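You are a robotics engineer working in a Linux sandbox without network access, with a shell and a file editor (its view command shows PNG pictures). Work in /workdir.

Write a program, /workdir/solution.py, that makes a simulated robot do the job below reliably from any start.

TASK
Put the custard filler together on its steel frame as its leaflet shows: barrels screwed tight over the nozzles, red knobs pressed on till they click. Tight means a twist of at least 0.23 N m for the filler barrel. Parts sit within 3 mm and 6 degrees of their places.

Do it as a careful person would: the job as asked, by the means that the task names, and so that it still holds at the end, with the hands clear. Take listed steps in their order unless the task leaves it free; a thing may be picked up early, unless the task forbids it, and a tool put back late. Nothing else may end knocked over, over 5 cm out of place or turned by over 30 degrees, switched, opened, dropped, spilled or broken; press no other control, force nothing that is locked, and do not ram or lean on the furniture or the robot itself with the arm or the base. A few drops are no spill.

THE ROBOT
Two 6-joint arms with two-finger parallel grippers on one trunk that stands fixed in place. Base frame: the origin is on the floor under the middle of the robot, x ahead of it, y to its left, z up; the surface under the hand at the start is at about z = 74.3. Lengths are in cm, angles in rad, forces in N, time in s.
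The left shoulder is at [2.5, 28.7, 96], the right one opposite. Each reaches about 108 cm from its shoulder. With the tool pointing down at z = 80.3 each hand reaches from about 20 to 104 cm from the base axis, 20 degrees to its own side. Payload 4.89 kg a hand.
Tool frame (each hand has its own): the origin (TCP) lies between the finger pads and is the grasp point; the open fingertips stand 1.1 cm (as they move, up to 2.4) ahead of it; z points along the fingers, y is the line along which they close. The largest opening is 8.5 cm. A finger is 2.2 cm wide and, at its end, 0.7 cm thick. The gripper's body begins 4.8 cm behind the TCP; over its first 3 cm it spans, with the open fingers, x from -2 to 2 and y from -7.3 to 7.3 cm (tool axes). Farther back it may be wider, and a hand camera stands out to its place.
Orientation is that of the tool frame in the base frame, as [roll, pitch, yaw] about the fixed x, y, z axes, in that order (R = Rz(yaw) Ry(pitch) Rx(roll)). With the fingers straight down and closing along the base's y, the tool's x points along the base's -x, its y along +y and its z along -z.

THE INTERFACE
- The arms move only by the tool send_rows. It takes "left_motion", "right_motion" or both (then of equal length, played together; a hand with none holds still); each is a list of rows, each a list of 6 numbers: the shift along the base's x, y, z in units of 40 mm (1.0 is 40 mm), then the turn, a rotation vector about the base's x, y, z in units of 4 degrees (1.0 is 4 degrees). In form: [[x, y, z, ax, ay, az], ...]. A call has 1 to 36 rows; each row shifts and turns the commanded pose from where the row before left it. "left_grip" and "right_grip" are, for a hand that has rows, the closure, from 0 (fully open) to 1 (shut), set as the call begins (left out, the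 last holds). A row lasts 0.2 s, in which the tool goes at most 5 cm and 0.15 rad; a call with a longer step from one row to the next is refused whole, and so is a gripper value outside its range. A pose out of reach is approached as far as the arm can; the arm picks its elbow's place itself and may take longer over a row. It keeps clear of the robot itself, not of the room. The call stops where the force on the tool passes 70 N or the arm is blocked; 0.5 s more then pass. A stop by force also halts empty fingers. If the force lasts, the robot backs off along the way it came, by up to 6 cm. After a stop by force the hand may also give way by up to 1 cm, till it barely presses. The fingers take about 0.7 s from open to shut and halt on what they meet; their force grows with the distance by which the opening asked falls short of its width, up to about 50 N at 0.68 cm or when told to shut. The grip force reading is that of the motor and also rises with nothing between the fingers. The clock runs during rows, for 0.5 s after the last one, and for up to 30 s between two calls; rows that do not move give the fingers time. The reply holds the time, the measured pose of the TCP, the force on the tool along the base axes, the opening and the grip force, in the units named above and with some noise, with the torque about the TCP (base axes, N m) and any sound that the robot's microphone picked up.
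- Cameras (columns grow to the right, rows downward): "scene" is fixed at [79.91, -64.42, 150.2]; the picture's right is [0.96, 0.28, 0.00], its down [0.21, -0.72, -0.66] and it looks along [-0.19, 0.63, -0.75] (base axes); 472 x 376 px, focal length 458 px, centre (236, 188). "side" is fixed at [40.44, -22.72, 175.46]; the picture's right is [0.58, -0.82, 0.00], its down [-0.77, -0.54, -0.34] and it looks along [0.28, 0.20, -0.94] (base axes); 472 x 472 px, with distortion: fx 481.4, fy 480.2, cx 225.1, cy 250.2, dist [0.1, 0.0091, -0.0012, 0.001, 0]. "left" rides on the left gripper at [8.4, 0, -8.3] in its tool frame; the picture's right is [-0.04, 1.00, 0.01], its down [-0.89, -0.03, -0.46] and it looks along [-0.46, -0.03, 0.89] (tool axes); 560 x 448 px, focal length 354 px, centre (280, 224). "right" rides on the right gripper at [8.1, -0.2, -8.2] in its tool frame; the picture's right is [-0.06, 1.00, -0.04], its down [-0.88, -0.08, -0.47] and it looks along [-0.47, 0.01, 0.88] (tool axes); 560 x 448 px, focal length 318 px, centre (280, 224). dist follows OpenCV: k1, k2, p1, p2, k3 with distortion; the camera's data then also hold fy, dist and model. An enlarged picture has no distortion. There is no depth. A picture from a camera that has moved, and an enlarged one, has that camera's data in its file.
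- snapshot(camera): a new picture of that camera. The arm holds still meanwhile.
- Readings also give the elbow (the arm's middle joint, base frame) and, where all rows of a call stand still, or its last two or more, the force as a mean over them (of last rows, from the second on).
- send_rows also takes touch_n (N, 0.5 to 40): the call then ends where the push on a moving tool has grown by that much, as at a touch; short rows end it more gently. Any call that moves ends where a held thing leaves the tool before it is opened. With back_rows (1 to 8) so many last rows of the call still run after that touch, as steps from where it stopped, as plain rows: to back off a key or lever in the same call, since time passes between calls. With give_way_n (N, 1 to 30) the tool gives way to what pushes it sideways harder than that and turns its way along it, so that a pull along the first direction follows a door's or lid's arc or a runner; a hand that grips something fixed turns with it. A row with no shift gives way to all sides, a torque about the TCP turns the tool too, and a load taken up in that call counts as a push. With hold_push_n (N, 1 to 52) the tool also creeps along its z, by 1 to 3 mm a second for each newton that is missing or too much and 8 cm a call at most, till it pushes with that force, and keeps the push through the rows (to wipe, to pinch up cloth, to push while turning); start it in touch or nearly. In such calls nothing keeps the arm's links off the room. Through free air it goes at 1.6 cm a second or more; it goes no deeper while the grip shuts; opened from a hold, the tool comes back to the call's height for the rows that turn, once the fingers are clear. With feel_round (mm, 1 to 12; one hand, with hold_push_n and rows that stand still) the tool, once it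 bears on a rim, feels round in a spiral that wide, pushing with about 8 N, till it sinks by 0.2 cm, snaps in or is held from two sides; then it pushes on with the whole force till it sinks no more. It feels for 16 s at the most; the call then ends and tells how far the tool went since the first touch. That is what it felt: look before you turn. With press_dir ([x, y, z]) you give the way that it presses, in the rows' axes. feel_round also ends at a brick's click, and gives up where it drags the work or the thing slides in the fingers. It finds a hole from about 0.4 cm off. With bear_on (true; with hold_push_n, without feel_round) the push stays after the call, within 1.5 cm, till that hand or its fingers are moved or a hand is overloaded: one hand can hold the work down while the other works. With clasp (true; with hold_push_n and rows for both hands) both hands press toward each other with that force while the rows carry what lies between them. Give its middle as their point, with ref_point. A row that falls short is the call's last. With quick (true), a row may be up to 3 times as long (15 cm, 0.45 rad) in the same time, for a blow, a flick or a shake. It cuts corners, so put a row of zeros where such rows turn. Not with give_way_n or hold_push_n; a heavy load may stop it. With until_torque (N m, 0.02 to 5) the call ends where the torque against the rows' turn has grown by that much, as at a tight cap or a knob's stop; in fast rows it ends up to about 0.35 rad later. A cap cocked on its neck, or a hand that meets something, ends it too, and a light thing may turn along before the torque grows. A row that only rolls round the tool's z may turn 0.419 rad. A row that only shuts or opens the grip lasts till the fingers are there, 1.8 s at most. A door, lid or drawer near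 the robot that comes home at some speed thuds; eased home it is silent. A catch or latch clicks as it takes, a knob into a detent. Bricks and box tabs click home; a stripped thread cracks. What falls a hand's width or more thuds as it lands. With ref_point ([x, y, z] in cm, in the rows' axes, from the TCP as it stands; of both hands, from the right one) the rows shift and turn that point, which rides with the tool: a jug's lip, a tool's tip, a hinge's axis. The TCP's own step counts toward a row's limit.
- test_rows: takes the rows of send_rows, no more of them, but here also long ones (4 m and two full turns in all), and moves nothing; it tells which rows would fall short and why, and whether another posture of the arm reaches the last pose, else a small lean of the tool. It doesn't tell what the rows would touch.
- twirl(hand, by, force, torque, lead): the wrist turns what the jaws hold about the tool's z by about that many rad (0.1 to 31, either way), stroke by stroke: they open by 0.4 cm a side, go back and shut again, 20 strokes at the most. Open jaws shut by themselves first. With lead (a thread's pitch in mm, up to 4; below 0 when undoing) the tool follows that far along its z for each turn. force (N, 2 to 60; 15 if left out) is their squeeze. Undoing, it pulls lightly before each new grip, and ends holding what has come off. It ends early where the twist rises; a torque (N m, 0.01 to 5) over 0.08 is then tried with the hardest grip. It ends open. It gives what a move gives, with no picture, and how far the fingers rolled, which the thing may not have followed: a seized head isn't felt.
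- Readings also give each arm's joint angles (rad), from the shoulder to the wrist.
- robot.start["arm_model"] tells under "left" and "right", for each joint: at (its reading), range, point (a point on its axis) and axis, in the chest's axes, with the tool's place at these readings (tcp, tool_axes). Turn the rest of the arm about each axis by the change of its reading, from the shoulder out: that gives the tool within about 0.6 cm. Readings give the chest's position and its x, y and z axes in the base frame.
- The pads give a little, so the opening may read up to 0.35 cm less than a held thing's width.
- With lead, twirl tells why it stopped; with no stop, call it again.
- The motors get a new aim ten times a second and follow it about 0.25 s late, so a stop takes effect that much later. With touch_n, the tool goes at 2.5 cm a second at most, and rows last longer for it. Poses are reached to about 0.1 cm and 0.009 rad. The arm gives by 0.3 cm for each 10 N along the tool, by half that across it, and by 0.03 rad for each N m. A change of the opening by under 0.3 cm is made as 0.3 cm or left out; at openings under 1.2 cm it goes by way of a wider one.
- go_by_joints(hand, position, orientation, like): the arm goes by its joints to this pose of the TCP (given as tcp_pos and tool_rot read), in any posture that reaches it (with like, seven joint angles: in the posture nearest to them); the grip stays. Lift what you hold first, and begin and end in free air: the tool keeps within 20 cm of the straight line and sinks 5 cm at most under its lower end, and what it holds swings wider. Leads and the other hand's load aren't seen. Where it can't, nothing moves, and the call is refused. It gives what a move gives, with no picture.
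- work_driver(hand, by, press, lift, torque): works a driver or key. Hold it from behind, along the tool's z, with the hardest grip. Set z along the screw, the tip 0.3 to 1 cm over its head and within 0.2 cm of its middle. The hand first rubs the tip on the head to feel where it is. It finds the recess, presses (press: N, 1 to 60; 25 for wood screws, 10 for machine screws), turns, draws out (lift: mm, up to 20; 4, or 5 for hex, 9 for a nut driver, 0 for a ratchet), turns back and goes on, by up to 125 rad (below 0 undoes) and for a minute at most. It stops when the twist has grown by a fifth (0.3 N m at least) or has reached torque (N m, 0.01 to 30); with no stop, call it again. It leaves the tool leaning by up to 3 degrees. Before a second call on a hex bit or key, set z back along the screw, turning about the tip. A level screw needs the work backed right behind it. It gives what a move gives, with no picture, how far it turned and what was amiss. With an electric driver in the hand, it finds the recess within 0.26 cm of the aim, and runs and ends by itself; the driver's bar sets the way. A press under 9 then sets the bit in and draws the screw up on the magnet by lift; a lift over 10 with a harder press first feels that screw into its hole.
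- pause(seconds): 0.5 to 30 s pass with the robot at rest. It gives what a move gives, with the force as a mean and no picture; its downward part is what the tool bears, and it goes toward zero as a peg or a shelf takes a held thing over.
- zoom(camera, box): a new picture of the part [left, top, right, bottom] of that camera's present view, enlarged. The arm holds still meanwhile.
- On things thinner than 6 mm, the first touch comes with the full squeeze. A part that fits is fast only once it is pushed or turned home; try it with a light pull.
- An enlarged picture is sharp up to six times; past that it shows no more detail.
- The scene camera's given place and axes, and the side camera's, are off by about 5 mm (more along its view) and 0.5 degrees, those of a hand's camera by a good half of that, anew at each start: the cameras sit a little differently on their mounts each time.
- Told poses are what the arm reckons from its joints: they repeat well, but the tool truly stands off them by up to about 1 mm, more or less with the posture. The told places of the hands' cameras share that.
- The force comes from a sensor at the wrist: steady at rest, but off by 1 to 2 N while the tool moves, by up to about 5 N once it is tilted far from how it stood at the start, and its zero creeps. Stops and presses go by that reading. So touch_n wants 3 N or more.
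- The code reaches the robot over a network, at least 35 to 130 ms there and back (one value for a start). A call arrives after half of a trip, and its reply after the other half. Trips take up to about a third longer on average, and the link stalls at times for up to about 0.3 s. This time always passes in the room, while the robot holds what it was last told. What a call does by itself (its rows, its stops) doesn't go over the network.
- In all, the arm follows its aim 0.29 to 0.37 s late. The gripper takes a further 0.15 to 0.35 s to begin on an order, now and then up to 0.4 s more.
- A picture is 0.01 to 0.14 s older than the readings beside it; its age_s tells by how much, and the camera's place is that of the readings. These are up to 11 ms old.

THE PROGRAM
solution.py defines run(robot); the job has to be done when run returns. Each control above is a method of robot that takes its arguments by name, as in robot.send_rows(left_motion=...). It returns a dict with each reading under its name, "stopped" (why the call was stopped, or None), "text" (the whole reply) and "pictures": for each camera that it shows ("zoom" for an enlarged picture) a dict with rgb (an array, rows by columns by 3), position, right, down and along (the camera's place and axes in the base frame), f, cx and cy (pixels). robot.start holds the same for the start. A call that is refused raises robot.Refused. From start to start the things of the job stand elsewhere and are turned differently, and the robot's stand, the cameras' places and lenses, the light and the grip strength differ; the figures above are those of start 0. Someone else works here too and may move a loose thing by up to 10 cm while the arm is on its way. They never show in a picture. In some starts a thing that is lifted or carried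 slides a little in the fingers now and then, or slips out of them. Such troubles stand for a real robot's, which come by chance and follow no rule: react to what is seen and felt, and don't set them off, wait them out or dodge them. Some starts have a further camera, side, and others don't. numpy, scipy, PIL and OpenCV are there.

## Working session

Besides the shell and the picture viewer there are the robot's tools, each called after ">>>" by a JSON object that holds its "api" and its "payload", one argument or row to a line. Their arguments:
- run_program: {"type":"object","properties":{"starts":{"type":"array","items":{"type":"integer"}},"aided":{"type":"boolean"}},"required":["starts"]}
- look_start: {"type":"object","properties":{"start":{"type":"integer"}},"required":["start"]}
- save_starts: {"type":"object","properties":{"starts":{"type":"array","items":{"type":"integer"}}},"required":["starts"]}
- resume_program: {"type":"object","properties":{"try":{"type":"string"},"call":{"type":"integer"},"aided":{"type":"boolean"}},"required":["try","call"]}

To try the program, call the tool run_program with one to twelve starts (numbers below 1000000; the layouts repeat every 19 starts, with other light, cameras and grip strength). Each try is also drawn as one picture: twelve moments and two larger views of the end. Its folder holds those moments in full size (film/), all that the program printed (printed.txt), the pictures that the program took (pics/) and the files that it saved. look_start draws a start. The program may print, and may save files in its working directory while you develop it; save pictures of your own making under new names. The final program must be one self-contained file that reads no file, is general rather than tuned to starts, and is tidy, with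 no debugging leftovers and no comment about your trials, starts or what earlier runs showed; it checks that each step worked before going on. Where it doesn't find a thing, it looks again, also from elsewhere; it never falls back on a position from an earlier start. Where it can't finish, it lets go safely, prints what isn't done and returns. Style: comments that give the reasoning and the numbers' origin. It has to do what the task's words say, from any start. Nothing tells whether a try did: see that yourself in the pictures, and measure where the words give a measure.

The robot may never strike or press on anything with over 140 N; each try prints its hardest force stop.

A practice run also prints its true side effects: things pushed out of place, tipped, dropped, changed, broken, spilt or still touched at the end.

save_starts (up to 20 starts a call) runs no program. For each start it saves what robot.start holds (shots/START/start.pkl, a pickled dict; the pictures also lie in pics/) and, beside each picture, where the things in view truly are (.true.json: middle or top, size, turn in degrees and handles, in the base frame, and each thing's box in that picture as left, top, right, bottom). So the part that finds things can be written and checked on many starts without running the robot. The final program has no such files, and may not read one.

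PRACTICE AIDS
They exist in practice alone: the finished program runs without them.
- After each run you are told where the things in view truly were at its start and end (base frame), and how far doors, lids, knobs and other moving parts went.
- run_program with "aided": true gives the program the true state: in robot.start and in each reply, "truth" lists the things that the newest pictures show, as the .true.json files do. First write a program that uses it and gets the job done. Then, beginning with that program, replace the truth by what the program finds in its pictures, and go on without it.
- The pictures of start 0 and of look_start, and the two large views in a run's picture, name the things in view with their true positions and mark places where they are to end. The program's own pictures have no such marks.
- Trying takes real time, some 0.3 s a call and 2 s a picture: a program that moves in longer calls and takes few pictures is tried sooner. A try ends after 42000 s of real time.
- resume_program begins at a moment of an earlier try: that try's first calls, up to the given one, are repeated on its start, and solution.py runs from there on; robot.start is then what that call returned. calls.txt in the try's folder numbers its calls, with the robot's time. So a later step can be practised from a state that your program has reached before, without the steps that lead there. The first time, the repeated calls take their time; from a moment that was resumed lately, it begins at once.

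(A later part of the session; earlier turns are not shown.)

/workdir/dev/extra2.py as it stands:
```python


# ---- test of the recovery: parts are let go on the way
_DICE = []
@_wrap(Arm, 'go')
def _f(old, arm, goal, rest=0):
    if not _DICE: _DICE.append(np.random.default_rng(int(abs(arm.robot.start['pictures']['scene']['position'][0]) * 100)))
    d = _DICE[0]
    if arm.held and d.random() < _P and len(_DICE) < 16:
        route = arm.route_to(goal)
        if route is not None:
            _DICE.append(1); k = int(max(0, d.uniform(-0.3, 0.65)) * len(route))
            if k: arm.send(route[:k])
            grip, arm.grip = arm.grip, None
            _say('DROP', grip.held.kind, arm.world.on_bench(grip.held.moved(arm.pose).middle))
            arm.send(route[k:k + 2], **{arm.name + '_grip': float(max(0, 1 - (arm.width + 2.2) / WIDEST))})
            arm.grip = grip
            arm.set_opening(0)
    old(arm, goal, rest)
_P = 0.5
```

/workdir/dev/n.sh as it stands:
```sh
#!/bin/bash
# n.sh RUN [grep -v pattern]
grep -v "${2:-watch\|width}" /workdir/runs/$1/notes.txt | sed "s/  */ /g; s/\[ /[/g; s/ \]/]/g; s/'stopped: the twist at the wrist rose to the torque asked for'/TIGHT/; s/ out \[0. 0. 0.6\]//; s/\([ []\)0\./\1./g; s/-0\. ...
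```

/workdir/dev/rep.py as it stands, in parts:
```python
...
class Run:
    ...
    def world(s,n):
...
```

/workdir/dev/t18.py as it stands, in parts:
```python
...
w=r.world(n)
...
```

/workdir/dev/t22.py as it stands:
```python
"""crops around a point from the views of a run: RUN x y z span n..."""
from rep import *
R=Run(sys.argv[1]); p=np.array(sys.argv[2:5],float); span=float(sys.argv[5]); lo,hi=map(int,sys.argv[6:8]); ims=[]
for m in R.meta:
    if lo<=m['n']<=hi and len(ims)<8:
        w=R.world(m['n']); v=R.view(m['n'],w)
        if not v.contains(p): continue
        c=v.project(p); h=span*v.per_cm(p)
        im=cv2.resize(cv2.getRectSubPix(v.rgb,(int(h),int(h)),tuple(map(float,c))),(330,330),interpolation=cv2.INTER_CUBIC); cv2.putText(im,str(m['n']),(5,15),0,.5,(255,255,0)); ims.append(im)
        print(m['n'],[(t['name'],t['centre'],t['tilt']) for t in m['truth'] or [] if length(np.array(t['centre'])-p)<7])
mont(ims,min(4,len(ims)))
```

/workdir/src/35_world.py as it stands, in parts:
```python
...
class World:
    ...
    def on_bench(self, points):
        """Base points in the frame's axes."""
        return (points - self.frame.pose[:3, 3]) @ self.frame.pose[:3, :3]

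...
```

>>> {"api": "run_program", "payload": {
  "starts": [300,301,302,303,304,305,306,307,308,309,310,311],
  "aided": true
}}

```text
start 300: the program ran to its end; ended at 1626 s after 795 calls; force stops 0; side effects: none; picture: runs/019_start300/film.png
truly, at the start (base frame, cm): push bar middle [64.9, 14.9, 76.7], turned -88.0 degrees; steel nozzle middle [53.6, 31.1, 77.0], turned 58.0 degrees; white piston middle [84.0, -1.9, 79.3], turned 99.0 degrees; steel nozzle middle [66.7, -8.5, 77.0], turned -46.0 degrees; white piston middle [47.6, 17.6, 79.3], turned 112.0 degrees; steel nozzle middle [89.5, 23.8, 77.0], turned 165.0 degrees; white piston middle [48.5, -6.7, 79.3], turned 30.0 degrees; filler barrel middle [70.6, 46.2, 76.7], turned -108.0 degrees; red knob middle [77.4, -18.5, 75.7], turned 99.0 degrees; filler barrel middle [51.9, 7.0, 76.7], turned 16.0 degrees; red knob middle [59.2, -2.6, 75.7], turned -145.0 degrees; filler barrel middle [50.7, 41.8, 76.7], turned 40.0 degrees; red knob middle [68.2, -12.1, 75.7], turned 111.0 degrees; small nylon mould middle [62.0, -20.3, 76.5], turned -133.0 degrees; small nylon mould middle [69.8, -24.8, 76.5], turned -93.0 degrees; small nylon mould middle [60.8, -29.2, 76.5], turned -52.0 degrees
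truly, at the end (base frame, cm): push bar middle [73.6, 9.9, 89.7], turned -94.0 degrees; steel nozzle middle [73.1, 3.1, 79.4], turned -16.0 degrees; white piston middle [74.0, 16.9, 86.5], turned 161.0 degrees; steel nozzle middle [73.5, 10.0, 79.4], turned -76.0 degrees; white piston middle [73.5, 10.0, 86.5], turned -83.0 degrees; steel nozzle middle [73.9, 16.9, 79.4], turned 125.0 degrees; white piston middle [73.1, 3.0, 86.5], turned -12.0 degrees; filler barrel middle [73.9, 16.9, 83.5], turned 86.0 degrees; red knob middle [74.0, 16.9, 91.3], turned 55.0 degrees; filler barrel middle [73.5, 10.0, 83.5], turned 141.0 degrees; red knob middle [73.5, 10.0, 91.3], turned -177.0 degrees; filler barrel middle [73.1, 3.0, 83.5], turned 159.0 degrees; red knob middle [73.1, 3.0, 91.3], turned -77.0 degrees
Trying again: the nozzle slipped out.
Trying again: the barrel slipped out.
Trying again: the barrel slipped out.
Trying again: the barrel slipped out.
Trying again: the barrel slipped out.
Trying again: the barrel slipped out.
Trying again: a mould is no longer where it was.
Trying again: the piston slipped out.
Trying again: the piston slipped out.
Trying again: the piston slipped out.
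Trying again: the piston slipped out.
Trying again: the bar slipped out.
Trying again: the bar slipped out.
Trying again: the knob slipped out.
The custard filler is together.

start 301: the program ran to its end; ended at 1495 s after 646 calls; force stops 0; side effects: push bar was dropped, not set down; picture: runs/019_start301/film.png
truly, at the start (base frame, cm): push bar middle [57.2, 10.3, 75.7], turned -82.0 degrees; steel nozzle middle [78.4, 10.0, 75.9], turned 15.0 degrees; white piston middle [65.8, 6.2, 78.4], turned 140.0 degrees; steel nozzle middle [84.0, 4.6, 75.9], turned 35.0 degrees; white piston middle [78.6, -4.7, 78.4], turned -82.0 degrees; steel nozzle middle [50.4, 19.3, 75.9], turned 45.0 degrees; white piston middle [84.3, 14.0, 78.4], turned -93.0 degrees; filler barrel middle [54.1, 35.2, 75.7], turned -109.0 degrees; red knob middle [61.6, -15.6, 74.7], turned 111.0 degrees; filler barrel middle [84.1, 22.2, 75.7], turned 157.0 degrees; red knob middle [69.9, -11.8, 74.7], turned 9.0 degrees; filler barrel middle [70.0, 35.2, 75.7], turned -97.0 degrees; red knob middle [52.4, 4.6, 74.7], turned -140.0 degrees; small nylon mould middle [60.9, -28.8, 75.3], turned -90.0 degrees; small nylon mould middle [66.9, -22.0, 75.3], turned -117.0 degrees; small nylon mould middle [53.8, -33.7, 75.3], turned -57.0 degrees
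truly, at the end (base frame, cm): push bar middle [67.4, 8.9, 74.4], turned -99.0 degrees; steel nozzle middle [73.4, 16.1, 78.4], turned -71.0 degrees; white piston middle [72.6, 8.9, 85.8], turned 44.0 degrees; steel nozzle middle [71.8, 1.8, 78.4], turned -147.0 degrees; white piston middle [71.9, 1.8, 85.8], turned 171.0 degrees; steel nozzle middle [72.6, 8.9, 78.4], turned -61.0 degrees; white piston middle [73.3, 16.1, 85.8], turned 90.0 degrees; filler barrel middle [71.9, 1.8, 82.7], turned 73.0 degrees; red knob middle [54.1, -13.4, 74.8], turned 154.0 degrees; filler barrel middle [72.6, 8.9, 82.7], turned 166.0 degrees; red knob middle [50.0, 19.4, 74.8], turned 55.0 degrees; filler barrel middle [73.3, 16.1, 82.7], turned 136.0 degrees; red knob middle [45.3, 8.7, 74.7], turned -140.0 degrees
Trying again: the nozzle slipped out.
Trying again: the nozzle slipped out.
Trying again: the nozzle slipped out.
Trying again: the nozzle slipped out.
Trying again: the barrel slipped out.
Trying again: the barrel slipped out.
Trying again: the piston doesn't lie quite as it seemed to.
Trying again: the piston slipped out.
Trying again: the piston slipped out.
Trying again: the piston doesn't lie quite as it seemed to.
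Trying again: the bar slipped out.
Trying again: the knob slipped out.
Trying again: the knob slipped out.
Giving up: no bar can be taken without knocking something.
Not done: 1 x bar, 3 x knob

start 302: the program ran to its end; ended at 1680 s after 743 calls; force stops 0; side effects: none; picture: runs/019_start302/film.png
truly, at the start (base frame, cm): push bar middle [64.2, 31.3, 76.8], turned -106.0 degrees; steel nozzle middle [67.7, 5.0, 77.1], turned 53.0 degrees; white piston middle [51.9, 17.3, 79.5], turned -154.0 degrees; steel nozzle middle [93.3, 44.3, 77.1], turned -15.0 degrees; white piston middle [86.8, 23.5, 79.5], turned -45.0 degrees; steel nozzle middle [91.2, 35.8, 77.1], turned 59.0 degrees; white piston middle [63.9, 10.6, 79.5], turned 165.0 degrees; filler barrel middle [80.6, 59.8, 76.8], turned 150.0 degrees; red knob middle [87.2, 19.2, 75.8], turned 164.0 degrees; filler barrel middle [88.3, 51.8, 76.8], turned 18.0 degrees; red knob middle [78.1, 12.7, 75.8], turned 159.0 degrees; filler barrel middle [56.4, 42.5, 76.8], turned 1.0 degrees; red knob middle [84.1, 30.8, 75.8], turned 136.0 degrees; small nylon mould middle [56.6, -7.3, 76.5], turned -67.0 degrees; small nylon mould middle [61.5, -14.9, 76.5], turned -99.0 degrees; small nylon mould middle [72.2, -4.3, 76.5], turned -93.0 degrees
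truly, at the end (base frame, cm): push bar middle [79.1, 26.8, 90.2], turned 81.0 degrees; steel nozzle middle [80.3, 33.8, 79.6], turned 136.0 degrees; white piston middle [79.1, 26.8, 86.9], turned 138.0 degrees; steel nozzle middle [79.1, 26.8, 79.6], turned -95.0 degrees; white piston middle [77.9, 19.7, 86.9], turned -125.0 degrees; steel nozzle middle [77.9, 19.7, 79.6], turned 85.0 degrees; white piston middle [80.2, 33.8, 86.9], turned 96.0 degrees; filler barrel middle [79.1, 26.8, 83.8], turned -130.0 degrees; red knob middle [80.2, 33.8, 91.8], turned 54.0 degrees; filler barrel middle [80.2, 33.8, 83.8], turned -88.0 degrees; red knob middle [77.9, 19.7, 91.8], turned -6.0 degrees; filler barrel middle [77.9, 19.7, 83.8], turned 28.0 degrees; red knob middle [79.7, 30.6, 75.8], turned -130.0 degrees
Trying again: the knob slipped out.
Trying again: the nozzle slipped out.
Trying again: the nozzle slipped out.
Trying again: the nozzle slipped out.
Trying again: a knob is no longer where it was.
Trying again: the nozzle slipped out.
Trying again: the nozzle slipped out.
Trying again: the nozzle slipped out.
Trying again: the barrel slipped out.
Trying again: the barrel slipped out.
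Trying again: the barrel slipped out.
Trying again: the barrel slipped out.
Trying again: the barrel slipped out.
Trying again: the barrel slipped out.
Trying again: the knob slipped out.
Trying again: the knob slipped out.
Trying again: the knob doesn't lie quite as it seemed to.
Giving up: no knob can be taken without knocking something.
Not done: 1 x knob

start 303: the program ran to its end; ended at 1334 s after 574 calls; force stops 0; side effects: filler barrel was dropped, not set down; push bar was dropped, not set down; filler barrel was dropped, not set down; filler nozzle was dropped, not set down; picture: runs/019_start303/film.png
truly, at the start (base frame, cm): push bar middle [59.7, 1.3, 75.2], turned -34.0 degrees; steel nozzle middle [52.0, 12.0, 75.8], turned -58.0 degrees; white piston middle [73.1, -10.1, 78.3], turned 70.0 degrees; steel nozzle middle [68.9, -14.7, 75.8], turned -170.0 degrees; white piston middle [59.4, -16.1, 78.3], turned -120.0 degrees; steel nozzle middle [53.1, 30.2, 75.8], turned 3.0 degrees; white piston middle [49.8, -3.2, 78.3], turned 91.0 degrees; filler barrel middle [85.1, 30.1, 75.5], turned -15.0 degrees; red knob middle [52.3, -18.2, 74.4], turned -28.0 degrees; filler barrel middle [57.2, 37.7, 75.5], turned -57.0 degrees; red knob middle [77.3, -7.5, 74.4], turned 136.0 degrees; filler barrel middle [69.6, 32.3, 75.5], turned -83.0 degrees; red knob middle [77.8, 8.3, 74.4], turned 147.0 degrees; nozzle rack middle [66.3, 21.5, 75.4], turned -89.0 degrees; small nylon mould middle [52.8, -26.0, 75.2], turned -90.0 degrees; bar rest middle [58.7, -1.0, 74.1], turned -87.0 degrees
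truly, at the end (base frame, cm): push bar middle [44.7, 6.6, 74.0], turned 31.0 degrees; steel nozzle middle [72.0, 13.1, 78.3], turned -94.0 degrees; white piston middle [46.1, 23.5, 78.3], turned 93.0 degrees; steel nozzle middle [71.2, 5.7, 78.3], turned -160.0 degrees; white piston middle [59.4, -16.1, 78.3], turned -120.0 degrees; steel nozzle middle [70.4, -1.7, 78.3], turned 145.0 degrees; white piston middle [49.8, -3.2, 78.3], turned 91.0 degrees; filler barrel middle [75.5, 9.3, 75.5], turned 175.0 degrees; red knob middle [52.3, -18.2, 74.4], turned -28.0 degrees; filler barrel middle [72.0, 13.0, 82.7], turned 96.0 degrees; red knob middle [42.0, -12.3, 74.6], turned 84.0 degrees; filler barrel middle [71.2, 5.7, 82.7], turned -54.0 degrees; red knob middle [72.2, 8.2, 74.4], turned 138.0 degrees
Trying again: the nozzle slipped out.
Trying again: the nozzle slipped out.
Trying again: the nozzle slipped out.
Trying again: the nozzle doesn't lie quite as it seemed to.
Trying again: the nozzle slipped out.
Trying again: the nozzle slipped out.
Trying again: the barrel slipped out.
Trying again: the barrel slipped out.
Trying again: the barrel slipped out.
Trying again: the barrel slipped out.
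Trying again: the barrel slipped out.
Trying again: the bar slipped out.
Trying again: the knob slipped out.
Giving up: no barrel can be taken without knocking something.
Not done: 1 x barrel, 3 x piston, 1 x bar, 3 x knob

start 304: the program ran to its end; ended at 2619 s after 1309 calls; force stops 0; side effects: filler knob on the floor; picture: runs/019_start304/film.png
truly, at the start (base frame, cm): push bar middle [62.0, -3.9, 76.4], turned -109.0 degrees; steel nozzle middle [68.7, -20.6, 76.6], turned -10.0 degrees; white piston middle [51.2, -17.4, 79.0], turned -41.0 degrees; steel nozzle middle [48.8, -9.6, 76.6], turned -12.0 degrees; white piston middle [79.4, -18.2, 79.0], turned -101.0 degrees; steel nozzle middle [76.8, 20.6, 76.6], turned -72.0 degrees; white piston middle [79.4, -12.3, 79.0], turned 135.0 degrees; filler barrel middle [58.5, 19.3, 76.4], turned 125.0 degrees; red knob middle [62.0, 12.7, 75.3], turned 157.0 degrees; filler barrel middle [92.2, 12.1, 76.4], turned 12.0 degrees; red knob middle [76.1, -27.8, 75.3], turned -17.0 degrees; filler barrel middle [80.8, 0.5, 76.4], turned 50.0 degrees; red knob middle [49.6, -27.5, 75.3], turned -71.0 degrees; small nylon mould middle [66.1, -36.6, 76.1], turned -120.0 degrees; small nylon mould middle [59.7, -46.4, 76.1], turned -123.0 degrees; small nylon mould middle [56.1, -34.6, 76.1], turned -86.0 degrees
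truly, at the end (base frame, cm): push bar middle [73.5, -5.3, 89.6], turned 76.0 degrees; steel nozzle middle [75.2, 1.5, 79.1], turned 179.0 degrees; white piston middle [71.8, -12.2, 86.3], turned 133.0 degrees; steel nozzle middle [73.5, -5.3, 79.1], turned -106.0 degrees; white piston middle [75.2, 1.5, 86.3], turned 152.0 degrees; steel nozzle middle [71.8, -12.2, 79.1], turned 154.0 degrees; white piston middle [73.5, -5.3, 86.3], turned 3.0 degrees; filler barrel middle [71.8, -12.2, 83.3], turned -61.0 degrees; red knob middle [48.9, 0.4, 1.4], turned 176.0 degrees; filler barrel middle [73.5, -5.3, 83.3], turned 66.0 degrees; red knob middle [71.8, -12.2, 91.1], turned -141.0 degrees; filler barrel middle [75.2, 1.5, 83.3], turned 2.0 degrees; red knob middle [75.2, 1.5, 91.2], turned -155.0 degrees
Trying again: the nozzle slipped out.
Trying again: the nozzle slipped out.
Trying again: the nozzle slipped out.
Trying again: the fingers missed the nozzle.
Trying again: the barrel slipped out.
Trying again: a barrel is no longer where it was.
Trying again: a barrel is no longer where it was.
Trying again: the barrel slipped out.
Trying again: the barrel slipped out.
Trying again: a barrel is no longer where it was.
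Trying again: the barrel slipped out.
Trying again: the barrel slipped out.
Trying again: the barrel slipped out.
Trying again: the piston slipped out.
Trying again: the piston slipped out.
Trying again: the piston slipped out.
Trying again: the piston doesn't lie quite as it seemed to.
Trying again: the piston slipped out.
Trying again: the knob slipped out.
Trying again: a knob is no longer where it was.
Giving up: a knob is not to be found.
Not done: 1 x knob

start 305: the program ran to its end; ended at 2094 s after 1007 calls; force stops 0; side effects: filler nozzle was dropped, not set down; filler barrel was dropped, not set down; filler barrel was dropped, not set down; push bar was dropped, not set down; picture: runs/019_start305/film.png
truly, at the start (base frame, cm): push bar middle [66.4, 1.8, 76.5], turned -121.0 degrees; steel nozzle middle [67.8, 35.6, 76.7], turned -41.0 degrees; white piston middle [87.1, 20.8, 79.2], turned -179.0 degrees; steel nozzle middle [67.6, 16.1, 76.7], turned -175.0 degrees; white piston middle [74.6, -11.6, 79.2], turned -60.0 degrees; steel nozzle middle [60.1, 23.8, 76.7], turned -52.0 degrees; white piston middle [51.0, -3.7, 79.2], turned -19.0 degrees; filler barrel middle [56.0, 2.8, 76.5], turned -50.0 degrees; red knob middle [63.8, -11.9, 75.4], turned 4.0 degrees; filler barrel middle [85.7, 7.4, 76.5], turned -2.0 degrees; red knob middle [78.1, -14.9, 75.4], turned -178.0 degrees; filler barrel middle [97.4, 42.4, 76.5], turned -10.0 degrees; red knob middle [88.1, -8.3, 75.4], turned 67.0 degrees; small nylon mould middle [59.0, -24.8, 76.2], turned -108.0 degrees; small nylon mould middle [68.0, -22.3, 76.2], turned -102.0 degrees; small nylon mould middle [61.1, -34.3, 76.2], turned -85.0 degrees
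truly, at the end (base frame, cm): push bar middle [76.7, 9.5, 89.9], turned -93.0 degrees; steel nozzle middle [76.7, 9.5, 79.2], turned -115.0 degrees; white piston middle [77.1, 16.6, 86.6], turned 117.0 degrees; steel nozzle middle [77.1, 16.7, 79.2], turned 122.0 degrees; white piston middle [76.6, 9.5, 86.6], turned -109.0 degrees; steel nozzle middle [76.2, 2.4, 79.2], turned 36.0 degrees; white piston middle [76.2, 2.4, 86.6], turned -49.0 degrees; filler barrel middle [77.1, 16.6, 83.5], turned 6.0 degrees; red knob middle [76.6, 9.5, 91.5], turned 161.0 degrees; filler barrel middle [76.2, 2.3, 83.5], turned -16.0 degrees; red knob middle [77.1, 16.6, 91.5], turned 177.0 degrees; filler barrel middle [76.7, 9.5, 83.5], turned 50.0 degrees; red knob middle [76.2, 2.4, 91.5], turned 34.0 degrees
Trying again: the nozzle slipped out.
Trying again: a nozzle is no longer where it was.
Trying again: the nozzle slipped out.
Trying again: the nozzle slipped out.
Trying again: the nozzle slipped out.
Trying again: a piston is no longer where it was.
Trying again: the nozzle slipped out.
Trying again: the barrel slipped out.
Trying again: the barrel slipped out.
Trying again: the barrel slipped out.
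Trying again: the barrel slipped out.
Trying again: the barrel slipped out.
Trying again: the bar slipped out.
Trying again: the bar slipped out.
Trying again: the bar slipped out.
Trying again: the knob slipped out.
Trying again: the knob slipped out.
Trying again: a knob is no longer where it was.
Trying again: the knob slipped out.
The custard filler is together.

start 306: the program ran to its end; ended at 806 s after 353 calls; force stops 0; side effects: none; picture: runs/019_start306/film.png
truly, at the start (base frame, cm): push bar middle [50.5, 30.1, 75.6], turned -76.0 degrees; steel nozzle middle [75.2, 52.9, 76.1], turned -70.0 degrees; white piston middle [59.2, 29.4, 78.6], turned -120.0 degrees; steel nozzle middle [40.8, 18.6, 76.1], turned 42.0 degrees; white piston middle [76.0, 31.7, 78.6], turned 64.0 degrees; steel nozzle middle [41.6, 51.9, 76.1], turned -31.0 degrees; white piston middle [72.0, 35.2, 78.6], turned 51.0 degrees; filler barrel middle [58.4, 57.9, 75.9], turned -72.0 degrees; red knob middle [54.4, 13.3, 74.8], turned 86.0 degrees; filler barrel middle [67.2, 66.5, 75.9], turned -85.0 degrees; red knob middle [59.0, 18.2, 74.8], turned 146.0 degrees; filler barrel middle [83.1, 57.5, 75.9], turned 86.0 degrees; red knob middle [71.0, 13.8, 74.8], turned 34.0 degrees; small nylon mould middle [48.8, -3.0, 75.3], turned -109.0 degrees; nozzle rack middle [67.3, 46.3, 75.3], turned -95.0 degrees; small nylon mould middle [67.4, -7.9, 75.3], turned -48.0 degrees
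truly, at the end (base frame, cm): push bar middle [50.4, 30.1, 75.7], turned -76.0 degrees; steel nozzle middle [65.8, 36.8, 78.7], turned 173.0 degrees; white piston middle [59.6, 29.3, 78.6], turned -118.0 degrees; steel nozzle middle [57.1, 31.9, 74.7], turned -47.0 degrees; white piston middle [76.0, 31.7, 78.6], turned 64.0 degrees; steel nozzle middle [65.5, 21.9, 78.7], turned 72.0 degrees; white piston middle [70.7, 58.1, 74.9], turned 99.0 degrees; filler barrel middle [58.4, 57.9, 75.9], turned -72.0 degrees; red knob middle [54.4, 13.3, 74.8], turned 86.0 degrees; filler barrel middle [68.6, 66.7, 75.9], turned 2.0 degrees; red knob middle [59.0, 18.2, 74.8], turned 146.0 degrees; filler barrel middle [83.1, 57.5, 75.9], turned 86.0 degrees; red knob middle [71.0, 13.8, 74.8], turned 34.0 degrees
Trying again: the nozzle slipped out.
Trying again: the nozzle slipped out.
Trying again: the nozzle slipped out.
Trying again: the nozzle slipped out.
Trying again: the piston slipped out.
Trying again: a piston is no longer where it was.
Giving up: no nozzle can be taken without knocking something.
Not done: 1 x nozzle, 3 x barrel, 3 x piston, 1 x bar, 3 x knob

start 307: the program ran to its end; ended at 2057 s after 1022 calls; force stops 0; side effects: none; picture: runs/019_start307/film.png
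truly, at the start (base frame, cm): push bar middle [59.4, 31.8, 76.1], turned -85.0 degrees; steel nozzle middle [45.1, 37.2, 76.4], turned 77.0 degrees; white piston middle [77.3, 31.9, 78.9], turned 159.0 degrees; steel nozzle middle [72.1, 32.0, 76.4], turned 26.0 degrees; white piston middle [78.7, 40.4, 78.9], turned -84.0 degrees; steel nozzle middle [65.2, 62.1, 76.4], turned 66.0 degrees; white piston middle [76.5, 25.3, 78.9], turned -171.0 degrees; filler barrel middle [56.8, 58.4, 76.2], turned 62.0 degrees; red knob middle [65.3, 16.1, 75.1], turned -7.0 degrees; filler barrel middle [40.6, 26.1, 76.2], turned -106.0 degrees; red knob middle [73.7, 9.7, 75.1], turned 92.0 degrees; filler barrel middle [40.3, 50.4, 76.2], turned -127.0 degrees; red knob middle [52.6, 7.3, 75.1], turned -117.0 degrees; nozzle rack middle [61.0, 48.4, 76.0], turned -93.0 degrees; bar rest middle [59.3, 29.9, 74.8], turned -63.0 degrees; small nylon mould middle [63.5, 2.2, 75.7], turned -67.0 degrees
truly, at the end (base frame, cm): push bar middle [65.7, 31.9, 89.9], turned -77.0 degrees; steel nozzle middle [67.2, 24.8, 79.0], turned -146.0 degrees; white piston middle [64.0, 39.0, 86.5], turned 157.0 degrees; steel nozzle middle [65.6, 31.9, 79.0], turned 119.0 degrees; white piston middle [67.3, 24.8, 86.5], turned -98.0 degrees; steel nozzle middle [64.0, 39.1, 79.0], turned 87.0 degrees; white piston middle [65.6, 31.9, 86.5], turned 80.0 degrees; filler barrel middle [65.6, 31.9, 83.3], turned -29.0 degrees; red knob middle [64.0, 39.1, 91.5], turned 5.0 degrees; filler barrel middle [64.0, 39.0, 83.3], turned 10.0 degrees; red knob middle [65.7, 31.9, 91.5], turned 65.0 degrees; filler barrel middle [67.2, 24.8, 83.3], turned 45.0 degrees; red knob middle [67.3, 24.8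, 91.5], turned -95.0 degrees
Trying again: the nozzle slipped out.
Trying again: a rest is no longer where it was.
Trying again: the nozzle slipped out.
Trying again: the nozzle slipped out.
Trying again: the nozzle slipped out.
Trying again: the nozzle slipped out.
Trying again: the nozzle slipped out.
Trying again: the nozzle slipped out.
Trying again: the barrel slipped out.
Trying again: the barrel slipped out.
Trying again: a rest is no longer where it was.
Trying again: the barrel slipped out.
Trying again: the barrel slipped out.
Trying again: the piston slipped out.
Trying again: the piston slipped out.
Trying again: the piston slipped out.
Trying again: the piston slipped out.
Trying again: the piston slipped out.
The custard filler is together.

start 308: the program ran to its end; ended at 1783 s after 865 calls; force stops 0; side effects: none; picture: runs/019_start308/film.png
truly, at the start (base frame, cm): push bar middle [57.7, 35.8, 75.1], turned 87.0 degrees; steel nozzle middle [55.6, 62.3, 75.4], turned 147.0 degrees; white piston middle [48.4, 29.7, 77.8], turned 21.0 degrees; steel nozzle middle [59.6, 73.5, 75.4], turned -21.0 degrees; white piston middle [73.2, 14.1, 77.8], turned 6.0 degrees; steel nozzle middle [74.8, 36.5, 75.4], turned -129.0 degrees; white piston middle [53.9, 4.8, 77.8], turned -118.0 degrees; filler barrel middle [44.7, 50.9, 75.2], turned -80.0 degrees; red knob middle [41.5, 25.3, 74.1], turned -161.0 degrees; filler barrel middle [38.7, 63.6, 75.2], turned -84.0 degrees; red knob middle [50.4, 20.1, 74.1], turned 27.0 degrees; filler barrel middle [47.8, 36.6, 75.2], turned 26.0 degrees; red knob middle [59.7, 20.1, 74.1], turned -160.0 degrees; small nylon mould middle [60.2, 0.7, 74.9], turned -126.0 degrees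; small nylon mould middle [62.5, -9.3, 74.9], turned -90.0 degrees; small nylon mould middle [72.3, 3.1, 74.9], turned -37.0 degrees
truly, at the end (base frame, cm): push bar middle [69.2, 35.0, 88.5], turned 97.0 degrees; steel nozzle middle [68.2, 42.0, 77.9], turned -16.0 degrees; white piston middle [68.2, 42.0, 85.2], turned -114.0 degrees; steel nozzle middle [70.1, 27.9, 77.9], turned 162.0 degrees; white piston middle [69.2, 35.0, 85.2], turned -117.0 degrees; steel nozzle middle [69.2, 35.0, 77.9], turned 110.0 degrees; white piston middle [70.1, 27.9, 85.2], turned 139.0 degrees; filler barrel middle [69.1, 35.0, 82.1], turned -80.0 degrees; red knob middle [70.1, 27.9, 90.1], turned -38.0 degrees; filler barrel middle [68.2, 42.0, 82.1], turned 76.0 degrees; red knob middle [69.2, 35.0, 90.1], turned 142.0 degrees; filler barrel middle [70.0, 27.9, 82.1], turned 162.0 degrees; red knob middle [68.2, 42.0, 90.1], turned 87.0 degrees
Trying again: the barrel slipped out.
Trying again: the barrel slipped out.
Trying again: the bar slipped out.
Trying again: a knob is no longer where it was.
Trying again: the knob slipped out.
Trying again: the knob slipped out.
Trying again: the knob slipped out.
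Trying again: the knob slipped out.
Trying again: a knob is no longer where it was.
Trying again: the knob slipped out.
Trying again: the fingers met something beside the knob.
Trying again: the knob slipped out.
Trying again: the knob doesn't lie quite as it seemed to.
Trying again: a mould is no longer where it was.
Trying again: the knob doesn't lie quite as it seemed to.
Trying again: the knob doesn't lie quite as it seemed to.
Trying again: a knob is no longer where it was.
The custard filler is together.

start 309: the program ran to its end; ended at 2061 s after 930 calls; force stops 0; side effects: filler barrel was dropped, not set down; filler barrel was dropped, not set down; picture: runs/019_start309/film.png
truly, at the start (base frame, cm): push bar middle [50.1, 10.8, 76.4], turned -92.0 degrees; steel nozzle middle [50.3, 48.7, 76.8], turned -172.0 degrees; white piston middle [66.7, -1.4, 79.3], turned 82.0 degrees; steel nozzle middle [59.9, 23.0, 76.9], turned -8.0 degrees; white piston middle [60.2, 13.8, 79.3], turned 23.0 degrees; steel nozzle middle [60.6, 34.3, 76.8], turned 146.0 degrees; white piston middle [71.8, 4.0, 79.3], turned 99.0 degrees; filler barrel middle [65.7, 53.4, 76.6], turned -164.0 degrees; red knob middle [58.8, -0.7, 75.5], turned -87.0 degrees; filler barrel middle [74.1, 23.6, 76.6], turned -6.0 degrees; red knob middle [79.3, -3.1, 75.5], turned -170.0 degrees; filler barrel middle [38.3, 38.5, 76.6], turned -156.0 degrees; red knob middle [68.9, 13.5, 75.5], turned 162.0 degrees; small nylon mould middle [63.3, -13.9, 76.1], turned -32.0 degrees; small nylon mould middle [48.6, -17.5, 76.1], turned -124.0 degrees; nozzle rack middle [62.8, 38.8, 76.1], turned -62.0 degrees
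truly, at the end (base frame, cm): push bar middle [64.4, 17.1, 90.3], turned 89.0 degrees; steel nozzle middle [64.4, 17.0, 79.4], turned -38.0 degrees; white piston middle [64.4, 17.0, 86.9], turned -19.0 degrees; steel nozzle middle [64.5, 24.4, 79.4], turned 91.0 degrees; white piston middle [64.6, 24.4, 86.9], turned 12.0 degrees; steel nozzle middle [64.3, 9.7, 79.4], turned -45.0 degrees; white piston middle [64.3, 9.7, 86.9], turned -11.0 degrees; filler barrel middle [64.4, 17.0, 83.7], turned 154.0 degrees; red knob middle [64.4, 17.0, 91.9], turned 162.0 degrees; filler barrel middle [64.3, 9.7, 83.7], turned -126.0 degrees; red knob middle [64.3, 9.7, 91.9], turned 98.0 degrees; filler barrel middle [64.5, 24.3, 83.7], turned -133.0 degrees; red knob middle [64.6, 24.4, 91.9], turned -109.0 degrees
Trying again: the nozzle slipped out.
Trying again: the nozzle slipped out.
Trying again: the nozzle slipped out.
Trying again: the barrel slipped out.
Trying again: the barrel slipped out.
Trying again: the barrel slipped out.
Trying again: the barrel slipped out.
Trying again: the barrel slipped out.
Trying again: the barrel slipped out.
Trying again: the barrel slipped out.
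Trying again: a knob is no longer where it was.
Trying again: the barrel slipped out.
Trying again: the barrel slipped out.
Trying again: the barrel slipped out.
Trying again: the barrel slipped out.
Trying again: the barrel slipped out.
Trying again: the barrel doesn't lie quite as it seemed to.
Trying again: a rest is no longer where it was.
The custard filler is together.

start 310: the program ran to its end; ended at 1893 s after 826 calls; force stops 0; side effects: none; picture: runs/019_start310/film.png
truly, at the start (base frame, cm): push bar middle [62.3, -5.2, 75.0], turned 73.0 degrees; steel nozzle middle [84.2, 31.4, 75.4], turned 10.0 degrees; white piston middle [56.5, 6.5, 77.9], turned 176.0 degrees; steel nozzle middle [85.5, 5.0, 75.4], turned 91.0 degrees; white piston middle [76.6, -11.4, 77.9], turned -137.0 degrees; steel nozzle middle [76.6, -4.2, 75.4], turned 64.0 degrees; white piston middle [62.5, -25.8, 77.9], turned 87.0 degrees; filler barrel middle [55.0, 15.1, 75.2], turned -116.0 degrees; red knob middle [65.2, -21.4, 74.1], turned 84.0 degrees; filler barrel middle [51.9, 25.8, 75.2], turned 24.0 degrees; red knob middle [51.8, -17.4, 74.1], turned 170.0 degrees; filler barrel middle [94.6, 25.1, 75.2], turned -119.0 degrees; red knob middle [84.6, -1.0, 74.1], turned 71.0 degrees; small nylon mould middle [48.1, -33.2, 74.8], turned -121.0 degrees; bar rest middle [62.4, -2.3, 73.7], turned -113.0 degrees; small nylon mould middle [63.5, -35.7, 74.8], turned -72.0 degrees
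truly, at the end (base frame, cm): push bar middle [72.0, -3.7, 88.9], turned -103.0 degrees; steel nozzle middle [73.6, 3.4, 77.9], turned 91.0 degrees; white piston middle [73.6, 3.4, 85.5], turned -92.0 degrees; steel nozzle middle [71.9, -3.8, 77.9], turned -91.0 degrees; white piston middle [70.3, -10.9, 85.5], turned 78.0 degrees; steel nozzle middle [70.2, -11.0, 77.9], turned -63.0 degrees; white piston middle [72.0, -3.8, 85.5], turned -16.0 degrees; filler barrel middle [71.9, -3.8, 82.3], turned -114.0 degrees; red knob middle [73.6, 3.4, 90.6], turned -39.0 degrees; filler barrel middle [73.6, 3.4, 82.3], turned -129.0 degrees; red knob middle [72.0, -3.8, 90.6], turned 37.0 degrees; filler barrel middle [70.3, -11.0, 82.3], turned 122.0 degrees; red knob middle [70.3, -10.9, 90.6], turned -71.0 degrees
Trying again: the nozzle slipped out.
Trying again: the nozzle slipped out.
Trying again: the nozzle slipped out.
Trying again: the nozzle slipped out.
Trying again: a knob is no longer where it was.
Trying again: the nozzle doesn't lie quite as it seemed to.
Trying again: the nozzle doesn't lie quite as it seemed to.
Trying again: the nozzle slipped out.
Trying again: the nozzle doesn't lie quite as it seemed to.
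Trying again: the barrel doesn't lie quite as it seemed to.
Trying again: the barrel slipped out.
Trying again: the piston slipped out.
Trying again: the piston slipped out.
Trying again: the piston slipped out.
Trying again: a mould is no longer where it was.
Trying again: a piston is no longer where it was.
Trying again: a rest is no longer where it was.
The custard filler is together.

start 311: the program ran to its end; ended at 1959 s after 931 calls; force stops 0; side effects: filler barrel was dropped, not set down; filler barrel was dropped, not set down; filler barrel was dropped, not set down; picture: runs/019_start311/film.png
truly, at the start (base frame, cm): push bar middle [69.4, 16.3, 76.4], turned -88.0 degrees; steel nozzle middle [58.5, 3.7, 76.7], turned -177.0 degrees; white piston middle [79.4, 9.6, 79.2], turned -14.0 degrees; steel nozzle middle [62.1, 7.5, 76.7], turned 83.0 degrees; white piston middle [58.2, 11.6, 79.2], turned 110.0 degrees; steel nozzle middle [89.1, 26.8, 76.7], turned -64.0 degrees; white piston middle [55.1, 0.5, 79.2], turned 98.0 degrees; filler barrel middle [74.9, 42.9, 76.5], turned -91.0 degrees; red knob middle [79.6, -0.9, 75.3], turned -77.0 degrees; filler barrel middle [51.2, 24.1, 76.5], turned -42.0 degrees; red knob middle [85.9, 12.4, 75.3], turned 159.0 degrees; filler barrel middle [92.2, 48.8, 76.5], turned -157.0 degrees; red knob middle [59.2, -5.1, 75.3], turned 102.0 degrees; small nylon mould middle [60.2, -13.1, 75.9], turned -96.0 degrees; nozzle rack middle [72.3, 32.8, 75.9], turned -102.0 degrees; small nylon mould middle [70.4, -12.9, 75.9], turned -136.0 degrees
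truly, at the end (base frame, cm): push bar middle [75.2, 15.3, 90.4], turned -98.0 degrees; steel nozzle middle [74.2, 7.9, 79.3], turned 93.0 degrees; white piston middle [74.2, 8.0, 87.0], turned -97.0 degrees; steel nozzle middle [75.2, 15.4, 79.3], turned 5.0 degrees; white piston middle [75.2, 15.4, 87.0], turned 42.0 degrees; steel nozzle middle [76.2, 22.8, 79.3], turned -141.0 degrees; white piston middle [76.2, 22.8, 87.0], turned 40.0 degrees; filler barrel middle [75.2, 15.4, 83.8], turned 93.0 degrees; red knob middle [74.2, 8.0, 92.1], turned 165.0 degrees; filler barrel middle [74.2, 7.9, 83.8], turned 133.0 degrees; red knob middle [76.2, 22.8, 92.1], turned 58.0 degrees; filler barrel middle [76.2, 22.8, 83.8], turned 82.0 degrees; red knob middle [75.2, 15.4, 92.1], turned 54.0 degrees
Trying again: a rest is no longer where it was.
Trying again: the bar slipped out.
Trying again: the nozzle slipped out.
Trying again: the nozzle slipped out.
Trying again: the nozzle slipped out.
Trying again: the nozzle slipped out.
Trying again: no free way for the left arm.
Trying again: no free way for the left arm.
Trying again: no free way for the left arm.
Trying again: the barrel slipped out.
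Trying again: the barrel slipped out.
Trying again: the barrel slipped out.
Trying again: the barrel slipped out.
Trying again: the barrel slipped out.
Trying again: the barrel slipped out.
Trying again: the barrel slipped out.
Trying again: the barrel slipped out.
Trying again: the barrel slipped out.
Trying again: the barrel slipped out.
Trying again: the fingers met something beside the bar.
The custard filler is together.
```

```bash
cd /workdir/dev; cat ../runs/019_*/notes.txt | grep -c DROP; ./n.sh 019_start304 "width" 170 | grep -A9 "DROP knob" | cut -c1-170; echo; ./n.sh 019_start311 zzz 170 | grep -B3 -A2 "no free\|met some\|a rest"; echo;  ./n.sh 019_start306 "watch\|width" 200 | tail -14
```

```text
143
949 2045s DROP knob [-4.64 6.11 19.89]
950 2046s send_rows ['heard: thud, thud, thud']
951 2048s send_rows ['heard: thud']
951 2048s SETBACK the knob slipped out
951 2048s LOOK_FOR knob {'knob': 1}
957 2056s found [('knob', array([76.32, -26.43, 77.18]), 'err [-.28 2.27 1.88] tilt 30.0/0')] missing {} knob0.0 knob0.0 knob0.13 knob0.13 knob0.03 knob0.03 knob0.7 knob0
957 2056s FETCH knob [76.32 -26.43 77.18] right cost 1.2 grip .0 pick .4 tilt 13
964 2076s SETBACK a knob is no longer where it was
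964 2076s watch [. . .] err [-.28 2.27 1.88] tilt 30.0/0 moul0.7 moul0.39 moul0.36 moul0.72 moul0.52 knob0.98 knob0.03 knob0.12 knob0.21
964 2076s LOOK_FOR knob {'knob': 1}

76 104s SURVEY [75.22 15.36 74.38] -7.7 1.059 missing {}
76 104s FETCH bar [69.42 16.25 76.45] left cost 6.7 grip 4.1 pick 2.6 tilt 0 out [-.95 .73 .6]
80 141s SETBACK a rest is no longer where it was
80 141s watch [. . .] err [.02 -.05 .05] tilt .0/0 rack0.85 bar1.0 barr0.51 barr0.75 rest0.28 rest0.35 pist0.9
80 141s LOOK_FOR nozzle {'rest': 1}
--
240 449s watch [-.04 -.05 .] err [-. -.04 .06] tilt 77.0/77 bar0.96 barr0.71 pist0.7 nozz0.95 nozz0.96
242 452s watch [-.03 . -.] err [-.03 -.04 .06] tilt 77.0/77 barr0.7 nozz0.95 nozz0.95
247 461s width 2.77 / 2.77
247 461s SETBACK no free way for the left arm
247 461s SETBACK no free way for the left arm
247 461s SETBACK no free way for the left arm
252 475s held [.07 -.02 -.05] [.6 .6 -.2] before err [.09 .01 .12] tilt .3/2 after err [.13 .05 .15] tilt 1.0/2 nozz0.79 nozz0.82 nozz0.83 nozz0.84
255 481s lower True [.01 .01 .03] tilt 19 BENCH F 0 
--
781 1741s FETCH bar [68.32 17.09 75.42] left cost 1.0 grip .0 pick .6 tilt 9 out [-5.95 .81 .6]
786 1752s watch [.05 -.01 .08] err [.07 -.02 .1] tilt .2/0 rack0.94 bar0.87 bar0.91 bar0.92
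789 1754s watch [-.07 .04 .01] err [-. .02 .11] tilt .2/0 bar0.88 bar0.88 bar0.89
790 1758s SETBACK the fingers met something beside the bar
792 1761s FETCH bar [68.3 17.12 75.51] left cost 1.1 grip .6 pick .1 tilt 0 out [-5.95 .81 .6]
797 1770s watch [.06 -.05 .] err [.06 -.03 .11] tilt .2/0 rack0.93 bar0.91 bar0.91 bar0.91

286 634s LOOK_FOR nozzle {'rest': 1, 'piston': 1}
292 640s found [('piston', array([70.64, 57.8 , 75.37]), 'err [-.06 -.3 .47] tilt 90.0/100')] missing {'rest': 1} pist0.29 pist0.28 pist0.37 pist0.36 pist0.34 pist0.35 pist0.33 pist0.31 pist0.28 pist0
292 640s FETCH nozzle [74.08 36.33 74.79] left cost 2.3 grip .5 pick 1.0 tilt 4
296 675s SETBACK a piston is no longer where it was
296 675s LOOK_FOR nozzle {'rest': 1, 'piston': 1}
302 683s found [('piston', array([59.57, 29.32, 78.67]), 'err [-.03 .02 .07] tilt .0/0')] missing {'rest': 1} barr0.68 pist0.94 pist0.42 nozz0.71 knob0.97 knob0.94 knob0.93 rest0.32 rest0.33 rest0.37 
302 683s FETCH nozzle [74.08 36.33 74.79] left cost 2.5 grip .5 pick 1.0 tilt 4
318 738s held [-.11 -.01 .12] [.1 -. 1.1] before err [.04 .13 .1] tilt 76.9/77 after err [.07 .02 -.02] tilt 77.0/77 nozz0.78 nozz0.82 nozz0.82 nozz0.83
321 744s lower True [-.01 -. -.08] tilt 4 BENCH F 0 
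325 749s FETCH nozzle [38.59 26.82 74.79] right cost 2.6 grip .0 pick .4 tilt 23
343 780s held [-.05 .04 -.03] [-.2 . .2] before err [-.03 -.06 .] tilt .2/0 after err [-.04 -.04 .06] tilt .0/0 nozz0.93 nozz0.92 nozz0.92 nozz0.92
346 789s lower True [.02 -.01 .8] tilt 54 seat F .4 
351 794s in_place True seen [.03 -. .03] .1 err [-.01 -.03 .02] tilt .0/0 nozz0.96
353 806s real 2019 cpu 485 {'test_rows': 151, 'send_rows': 527, 'zoom': 68} views 89
```

```bash
cd /workdir/dev && cat > t25.py <<'EOF'
from rep import *
r=Run(sys.argv[1]); w=r.world(r.meta[-1]['n'] if len(sys.argv)<3 else int(sys.argv[2]))
for t in w.things:
    if t.kind not in('leaflet','mould'): print(t.kind,t.middle,w.on_bench(t.middle),round(t.tilt),t.seated)
print(w.missing)
EOF
python t25.py 019_start306; python t18.py 019_start306 2>&1 | tail -12; tail -5 ../runs/019_start306/trace.txt | cut -c1-200; grep -c "test_rows" ../runs/019_start311/trace.txt; grep "short" ../runs/019_start3*/trace.txt | cut -c1-250 | head -5
```

```text
rack [67.33 46.29 75.38] [ 1.4  16.95  1.58] 0 False
bar [50.35 30.15 75.66] [-15.34   0.57   1.86] 0 False
barrel [83.04 57.44 75.85] [16.96 28.32  2.05] 93 False
barrel [58.36 57.9  75.92] [-7.73 28.43  2.12] 93 False
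barrel [68.52 66.45 75.91] [ 2.31 37.12  2.11] 93 False
piston [75.97 31.77 78.69] [10.26  2.55  4.89] 0 False
knob [71.03 13.85 74.79] [  5.57 -15.44   0.99] 0 False
knob [59.08 18.28 74.85] [ -6.44 -11.17   1.05] 0 False
knob [54.45 13.28 74.81] [-11.   -16.24   1.01] 0 False
nozzle [102.94  11.31  74.78] [ 37.51 -17.52   0.98] 77 False
nozzle [65.58 21.96 78.72] [-0.   -7.41  4.92] 0 True
piston [70.64 57.8  75.37] [ 4.55 28.51  1.57] 90 False
piston [59.57 29.32 78.67] [-6.11 -0.13  4.87] 0 False
nozzle [65.79 36.77 78.72] [0.   7.41 4.92] 0 True
Counter({'rest': 1, 'rack': 0, 'bar': 0, 'barrel': 0, 'mould': 0, 'piston': 0, 'nozzle': 0, 'knob': 0})
4
Traceback (most recent call last):
  File "/workdir/dev/t18.py", line 20, in <module>
    job.mount_one(next(k for k in PARTS if w.loose(k)))
    ~~~~~~~~~~~~~^^^^^^^^^^^^^^^^^^^^^^^^^^^^^^^^^^^^^^
  File "/workdir/solution.py", line 1807, in mount_one
    self.make_room(world.loose(kind)[0])
    ~~~~~~~~~~~~~~^^^^^^^^^^^^^^^^^^^^^^
  File "/workdir/solution.py", line 1794, in make_room
    raise Unfinished(f"no {stuck.kind} can be taken without knocking something")
off.Unfinished: no nozzle can be taken without knocking something
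349 deliver/back_out/line send_rows {'right_motion': 6} 793.8 [61.69, 34.47, 89.13] 4.3 0.1 [0.9, 2.0, -1.1] [-0.08, -0.09, -0.17] []
350 in_place/both_views/view zoom {'camera': 'right', 'box': [172, 55, 384, 225]}       ['2.64 times; it has an f, cx and cy of its own']
351 in_place/both_views/view zoom {'camera': 'scene', 'box': [260, 168, 339, 231]}       ['5.97 times; it has an f, cx and cy of its own']
352 go/route_to/can_follow test_rows {'right_motion': 25}       ['every row is in reach']
353 finish/park/go send_rows {'right_motion': 25} 806.2 [25.96, -26.02, 136.05] 4.3 0.1 [0.1, -0.3, 0.1] [0.06, 0.0, 0.0] []
147
```

```bash
cd /workdir/dev && ./n.sh 019_start306 "watch\|width\|held\|lower\|in_place\|heard" 230 | sed "s/} [a-z].*/}/" | head -24; cat > t26.py <<'EOF'
"""errors of things found by look_for"""
import re,glob,sys,numpy as np
for f in sorted(glob.glob('/workdir/runs/%s*/notes.txt'%sys.argv[1])):
    last=0
    for l in open(f):
        if 'LOOK_FOR' in l: last=int(l.split()[0])
        if ' found ' in l:
            n=int(l.split()[0]); bad=[]
            for k,e,a,b in re.findall(r"\('(\w+)', array\([^)]*\), '(?:err \[([^\]]*)\] tilt ([\d.]+)/(\d+))?",l):
                e=np.array(e.split(),float) if e else np.ones(3)*99
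                if k not in('mould','rest') and (np.linalg.norm(e)>.4 or abs(float(a)-float(b))>7): bad.append((k,e.round(1).tolist(),a,b))
            if bad or n-last>12: print(f.split('/')[3],last,n-last,bad)
EOF
python t26.py 019
```

```text
77 114s SURVEY [65.68 29.36 73.8] -.8 1.052 missing {'rest': 1}
77 114s FETCH nozzle [75.2 52.91 76.14] left cost .3 grip .0 pick .1 tilt 0
90 163s DROP nozzle [5.21 15.08 14.36]
92 167s SETBACK the nozzle slipped out
92 167s LOOK_FOR nozzle {'rest': 1, 'nozzle': 1}
98 173s found [('nozzle', array([74.08, 36.33, 74.79]), 'err [.08 .03 .09] tilt 77.0/77')] missing {'rest': 1}
98 173s FETCH nozzle [40.8 18.63 76.15] right cost .6 grip .0 pick .1 tilt 0
112 228s DROP nozzle [-24.84 -11.09 14.57]
114 231s SETBACK the nozzle slipped out
114 231s LOOK_FOR nozzle {'rest': 1, 'nozzle': 1}
122 242s found [('nozzle', array([38.96, 20.43, 74.79]), 'err [.06 .03 .09] tilt 77.0/77')] missing {'rest': 1}
122 242s FETCH nozzle [41.65 51.9 76.14] left cost 1.0 grip .0 pick .6 tilt 9
135 290s DROP nozzle [-17.49 19.73 15.56]
137 294s SETBACK the nozzle slipped out
137 294s LOOK_FOR nozzle {'rest': 1, 'nozzle': 1}
143 300s found [('nozzle', array([49.3 , 45.59, 74.79]), 'err [-. -.01 .09] tilt 77.0/77')] missing {'rest': 1}
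143 300s FETCH nozzle [38.96 20.43 74.79] right cost 2.9 grip .0 pick .3 tilt 14
158 357s DROP nozzle [-21.75 -7.64 14.58]
160 360s SETBACK the nozzle slipped out
160 360s LOOK_FOR nozzle {'rest': 1, 'nozzle': 1}
243 497s found [('nozzle', array([102.94, 11.31, 74.78]), 'err [28.94 -24.99 .08] tilt 77.0/77')] missing {'rest': 1}
243 497s FETCH nozzle [49.3 45.59 74.79] right cost 2.9 grip .0 pick .4 tilt 23
269 574s FETCH piston [71.94 35.27 78.68] left cost .7 grip .0 pick .3 tilt 18 out [-.6 .01 .6]
284 630s DROP piston [-7.55 17.1 18.31]
019_start300 470 6 [('piston', [-0.0, 0.3, 0.3], '90.0', '100')]
019_start300 547 6 [('piston', [-0.2, -0.2, 0.3], '90.0', '98')]
019_start301 448 6 [('piston', [-0.1, -0.3, 0.4], '90.0', '100')]
019_start301 471 6 [('piston', [-0.4, 0.2, 0.5], '90.0', '100')]
019_start301 552 6 [('bar', [0.1, 0.0, -0.1], '0.0', '179')]
019_start302 113 6 [('knob', [-1.8, -0.7, 2.0], '100.7', '0')]
019_start302 205 6 [('knob', [-0.1, 0.9, 2.8], '85.4', '0')]
019_start302 629 6 [('knob', [-1.5, -0.6, 2.1], '128.3', '0')]
019_start304 185 38 [('nozzle', [-0.2, -0.1, 3.6], '178.2', '0')]
019_start304 236 89 []
019_start304 951 6 [('knob', [-0.3, 2.3, 1.9], '30.0', '0')]
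019_start304 964 155 []
019_start304 1158 149 []
019_start305 759 40 []
019_start305 814 6 [('knob', [-1.1, 0.1, 1.5], '146.7', '0')]
019_start305 865 38 []
019_start306 160 83 [('nozzle', [28.9, -25.0, 0.1], '77.0', '77')]
019_start306 286 6 [('piston', [-0.1, -0.3, 0.5], '90.0', '100')]
019_start308 483 36 []
019_start308 624 6 [('knob', [-1.8, -0.9, 1.9], '46.2', '90')]
019_start308 687 36 []
019_start308 747 6 [('knob', [0.0, 0.1, -0.0], '99.8', '90')]
019_start309 623 6 [('barrel', [-0.2, -0.4, 0.0], '93.0', '92')]
019_start310 176 6 [('nozzle', [0.5, 0.2, 0.1], '77.0', '77')]
019_start310 294 6 [('nozzle', [0.2, 0.6, 0.1], '77.0', '77')]
019_start310 552 40 []
019_start311 381 40 []
```

```bash
cd /workdir/dev && python t22.py 019_start306 57.1 31.9 74.7 14 160 243 | head -1; ./n.sh 019_start304 "watch\|width\|held\|lower\|in_place\|heard" 200 | sed "s/} [a-z].*/}/" | awk '$1>180 && $1<330'
```

```text
165 [('white piston', [59.6, 29.3, 78.6], 0), ('steel nozzle', [57.1, 31.9, 74.7], 77), ('bar rest', [50.5, 30.1, 74.4], 0)]
183 343s DROP nozzle [2.96 -18.03 13.14]
185 346s SETBACK the nozzle slipped out
185 346s LOOK_FOR nozzle {'nozzle': 1}
223 400s found [('nozzle', array([73.34, -5.41, 82.72]), 'err [-.16 -.11 3.62] tilt 178.2/0')] missing {}
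223 400s FETCH nozzle [73.34 -5.41 82.72] left cost 4.3 grip 1.0 pick 1.7 tilt 52 out [-1.92 -.55 .6]
234 446s SETBACK the fingers missed the nozzle
236 450s LOOK_FOR nozzle {'nozzle': 1}
325 601s found [('nozzle', array([57.18, -12.32, 75.21]), 'err [-.12 .08 -.09] tilt 77.0/77')] missing {}
325 601s FETCH nozzle [57.18 -12.32 75.21] left cost 2.9 grip .0 pick 1.7 tilt 41 out [-1.15 -.33 .6]
```

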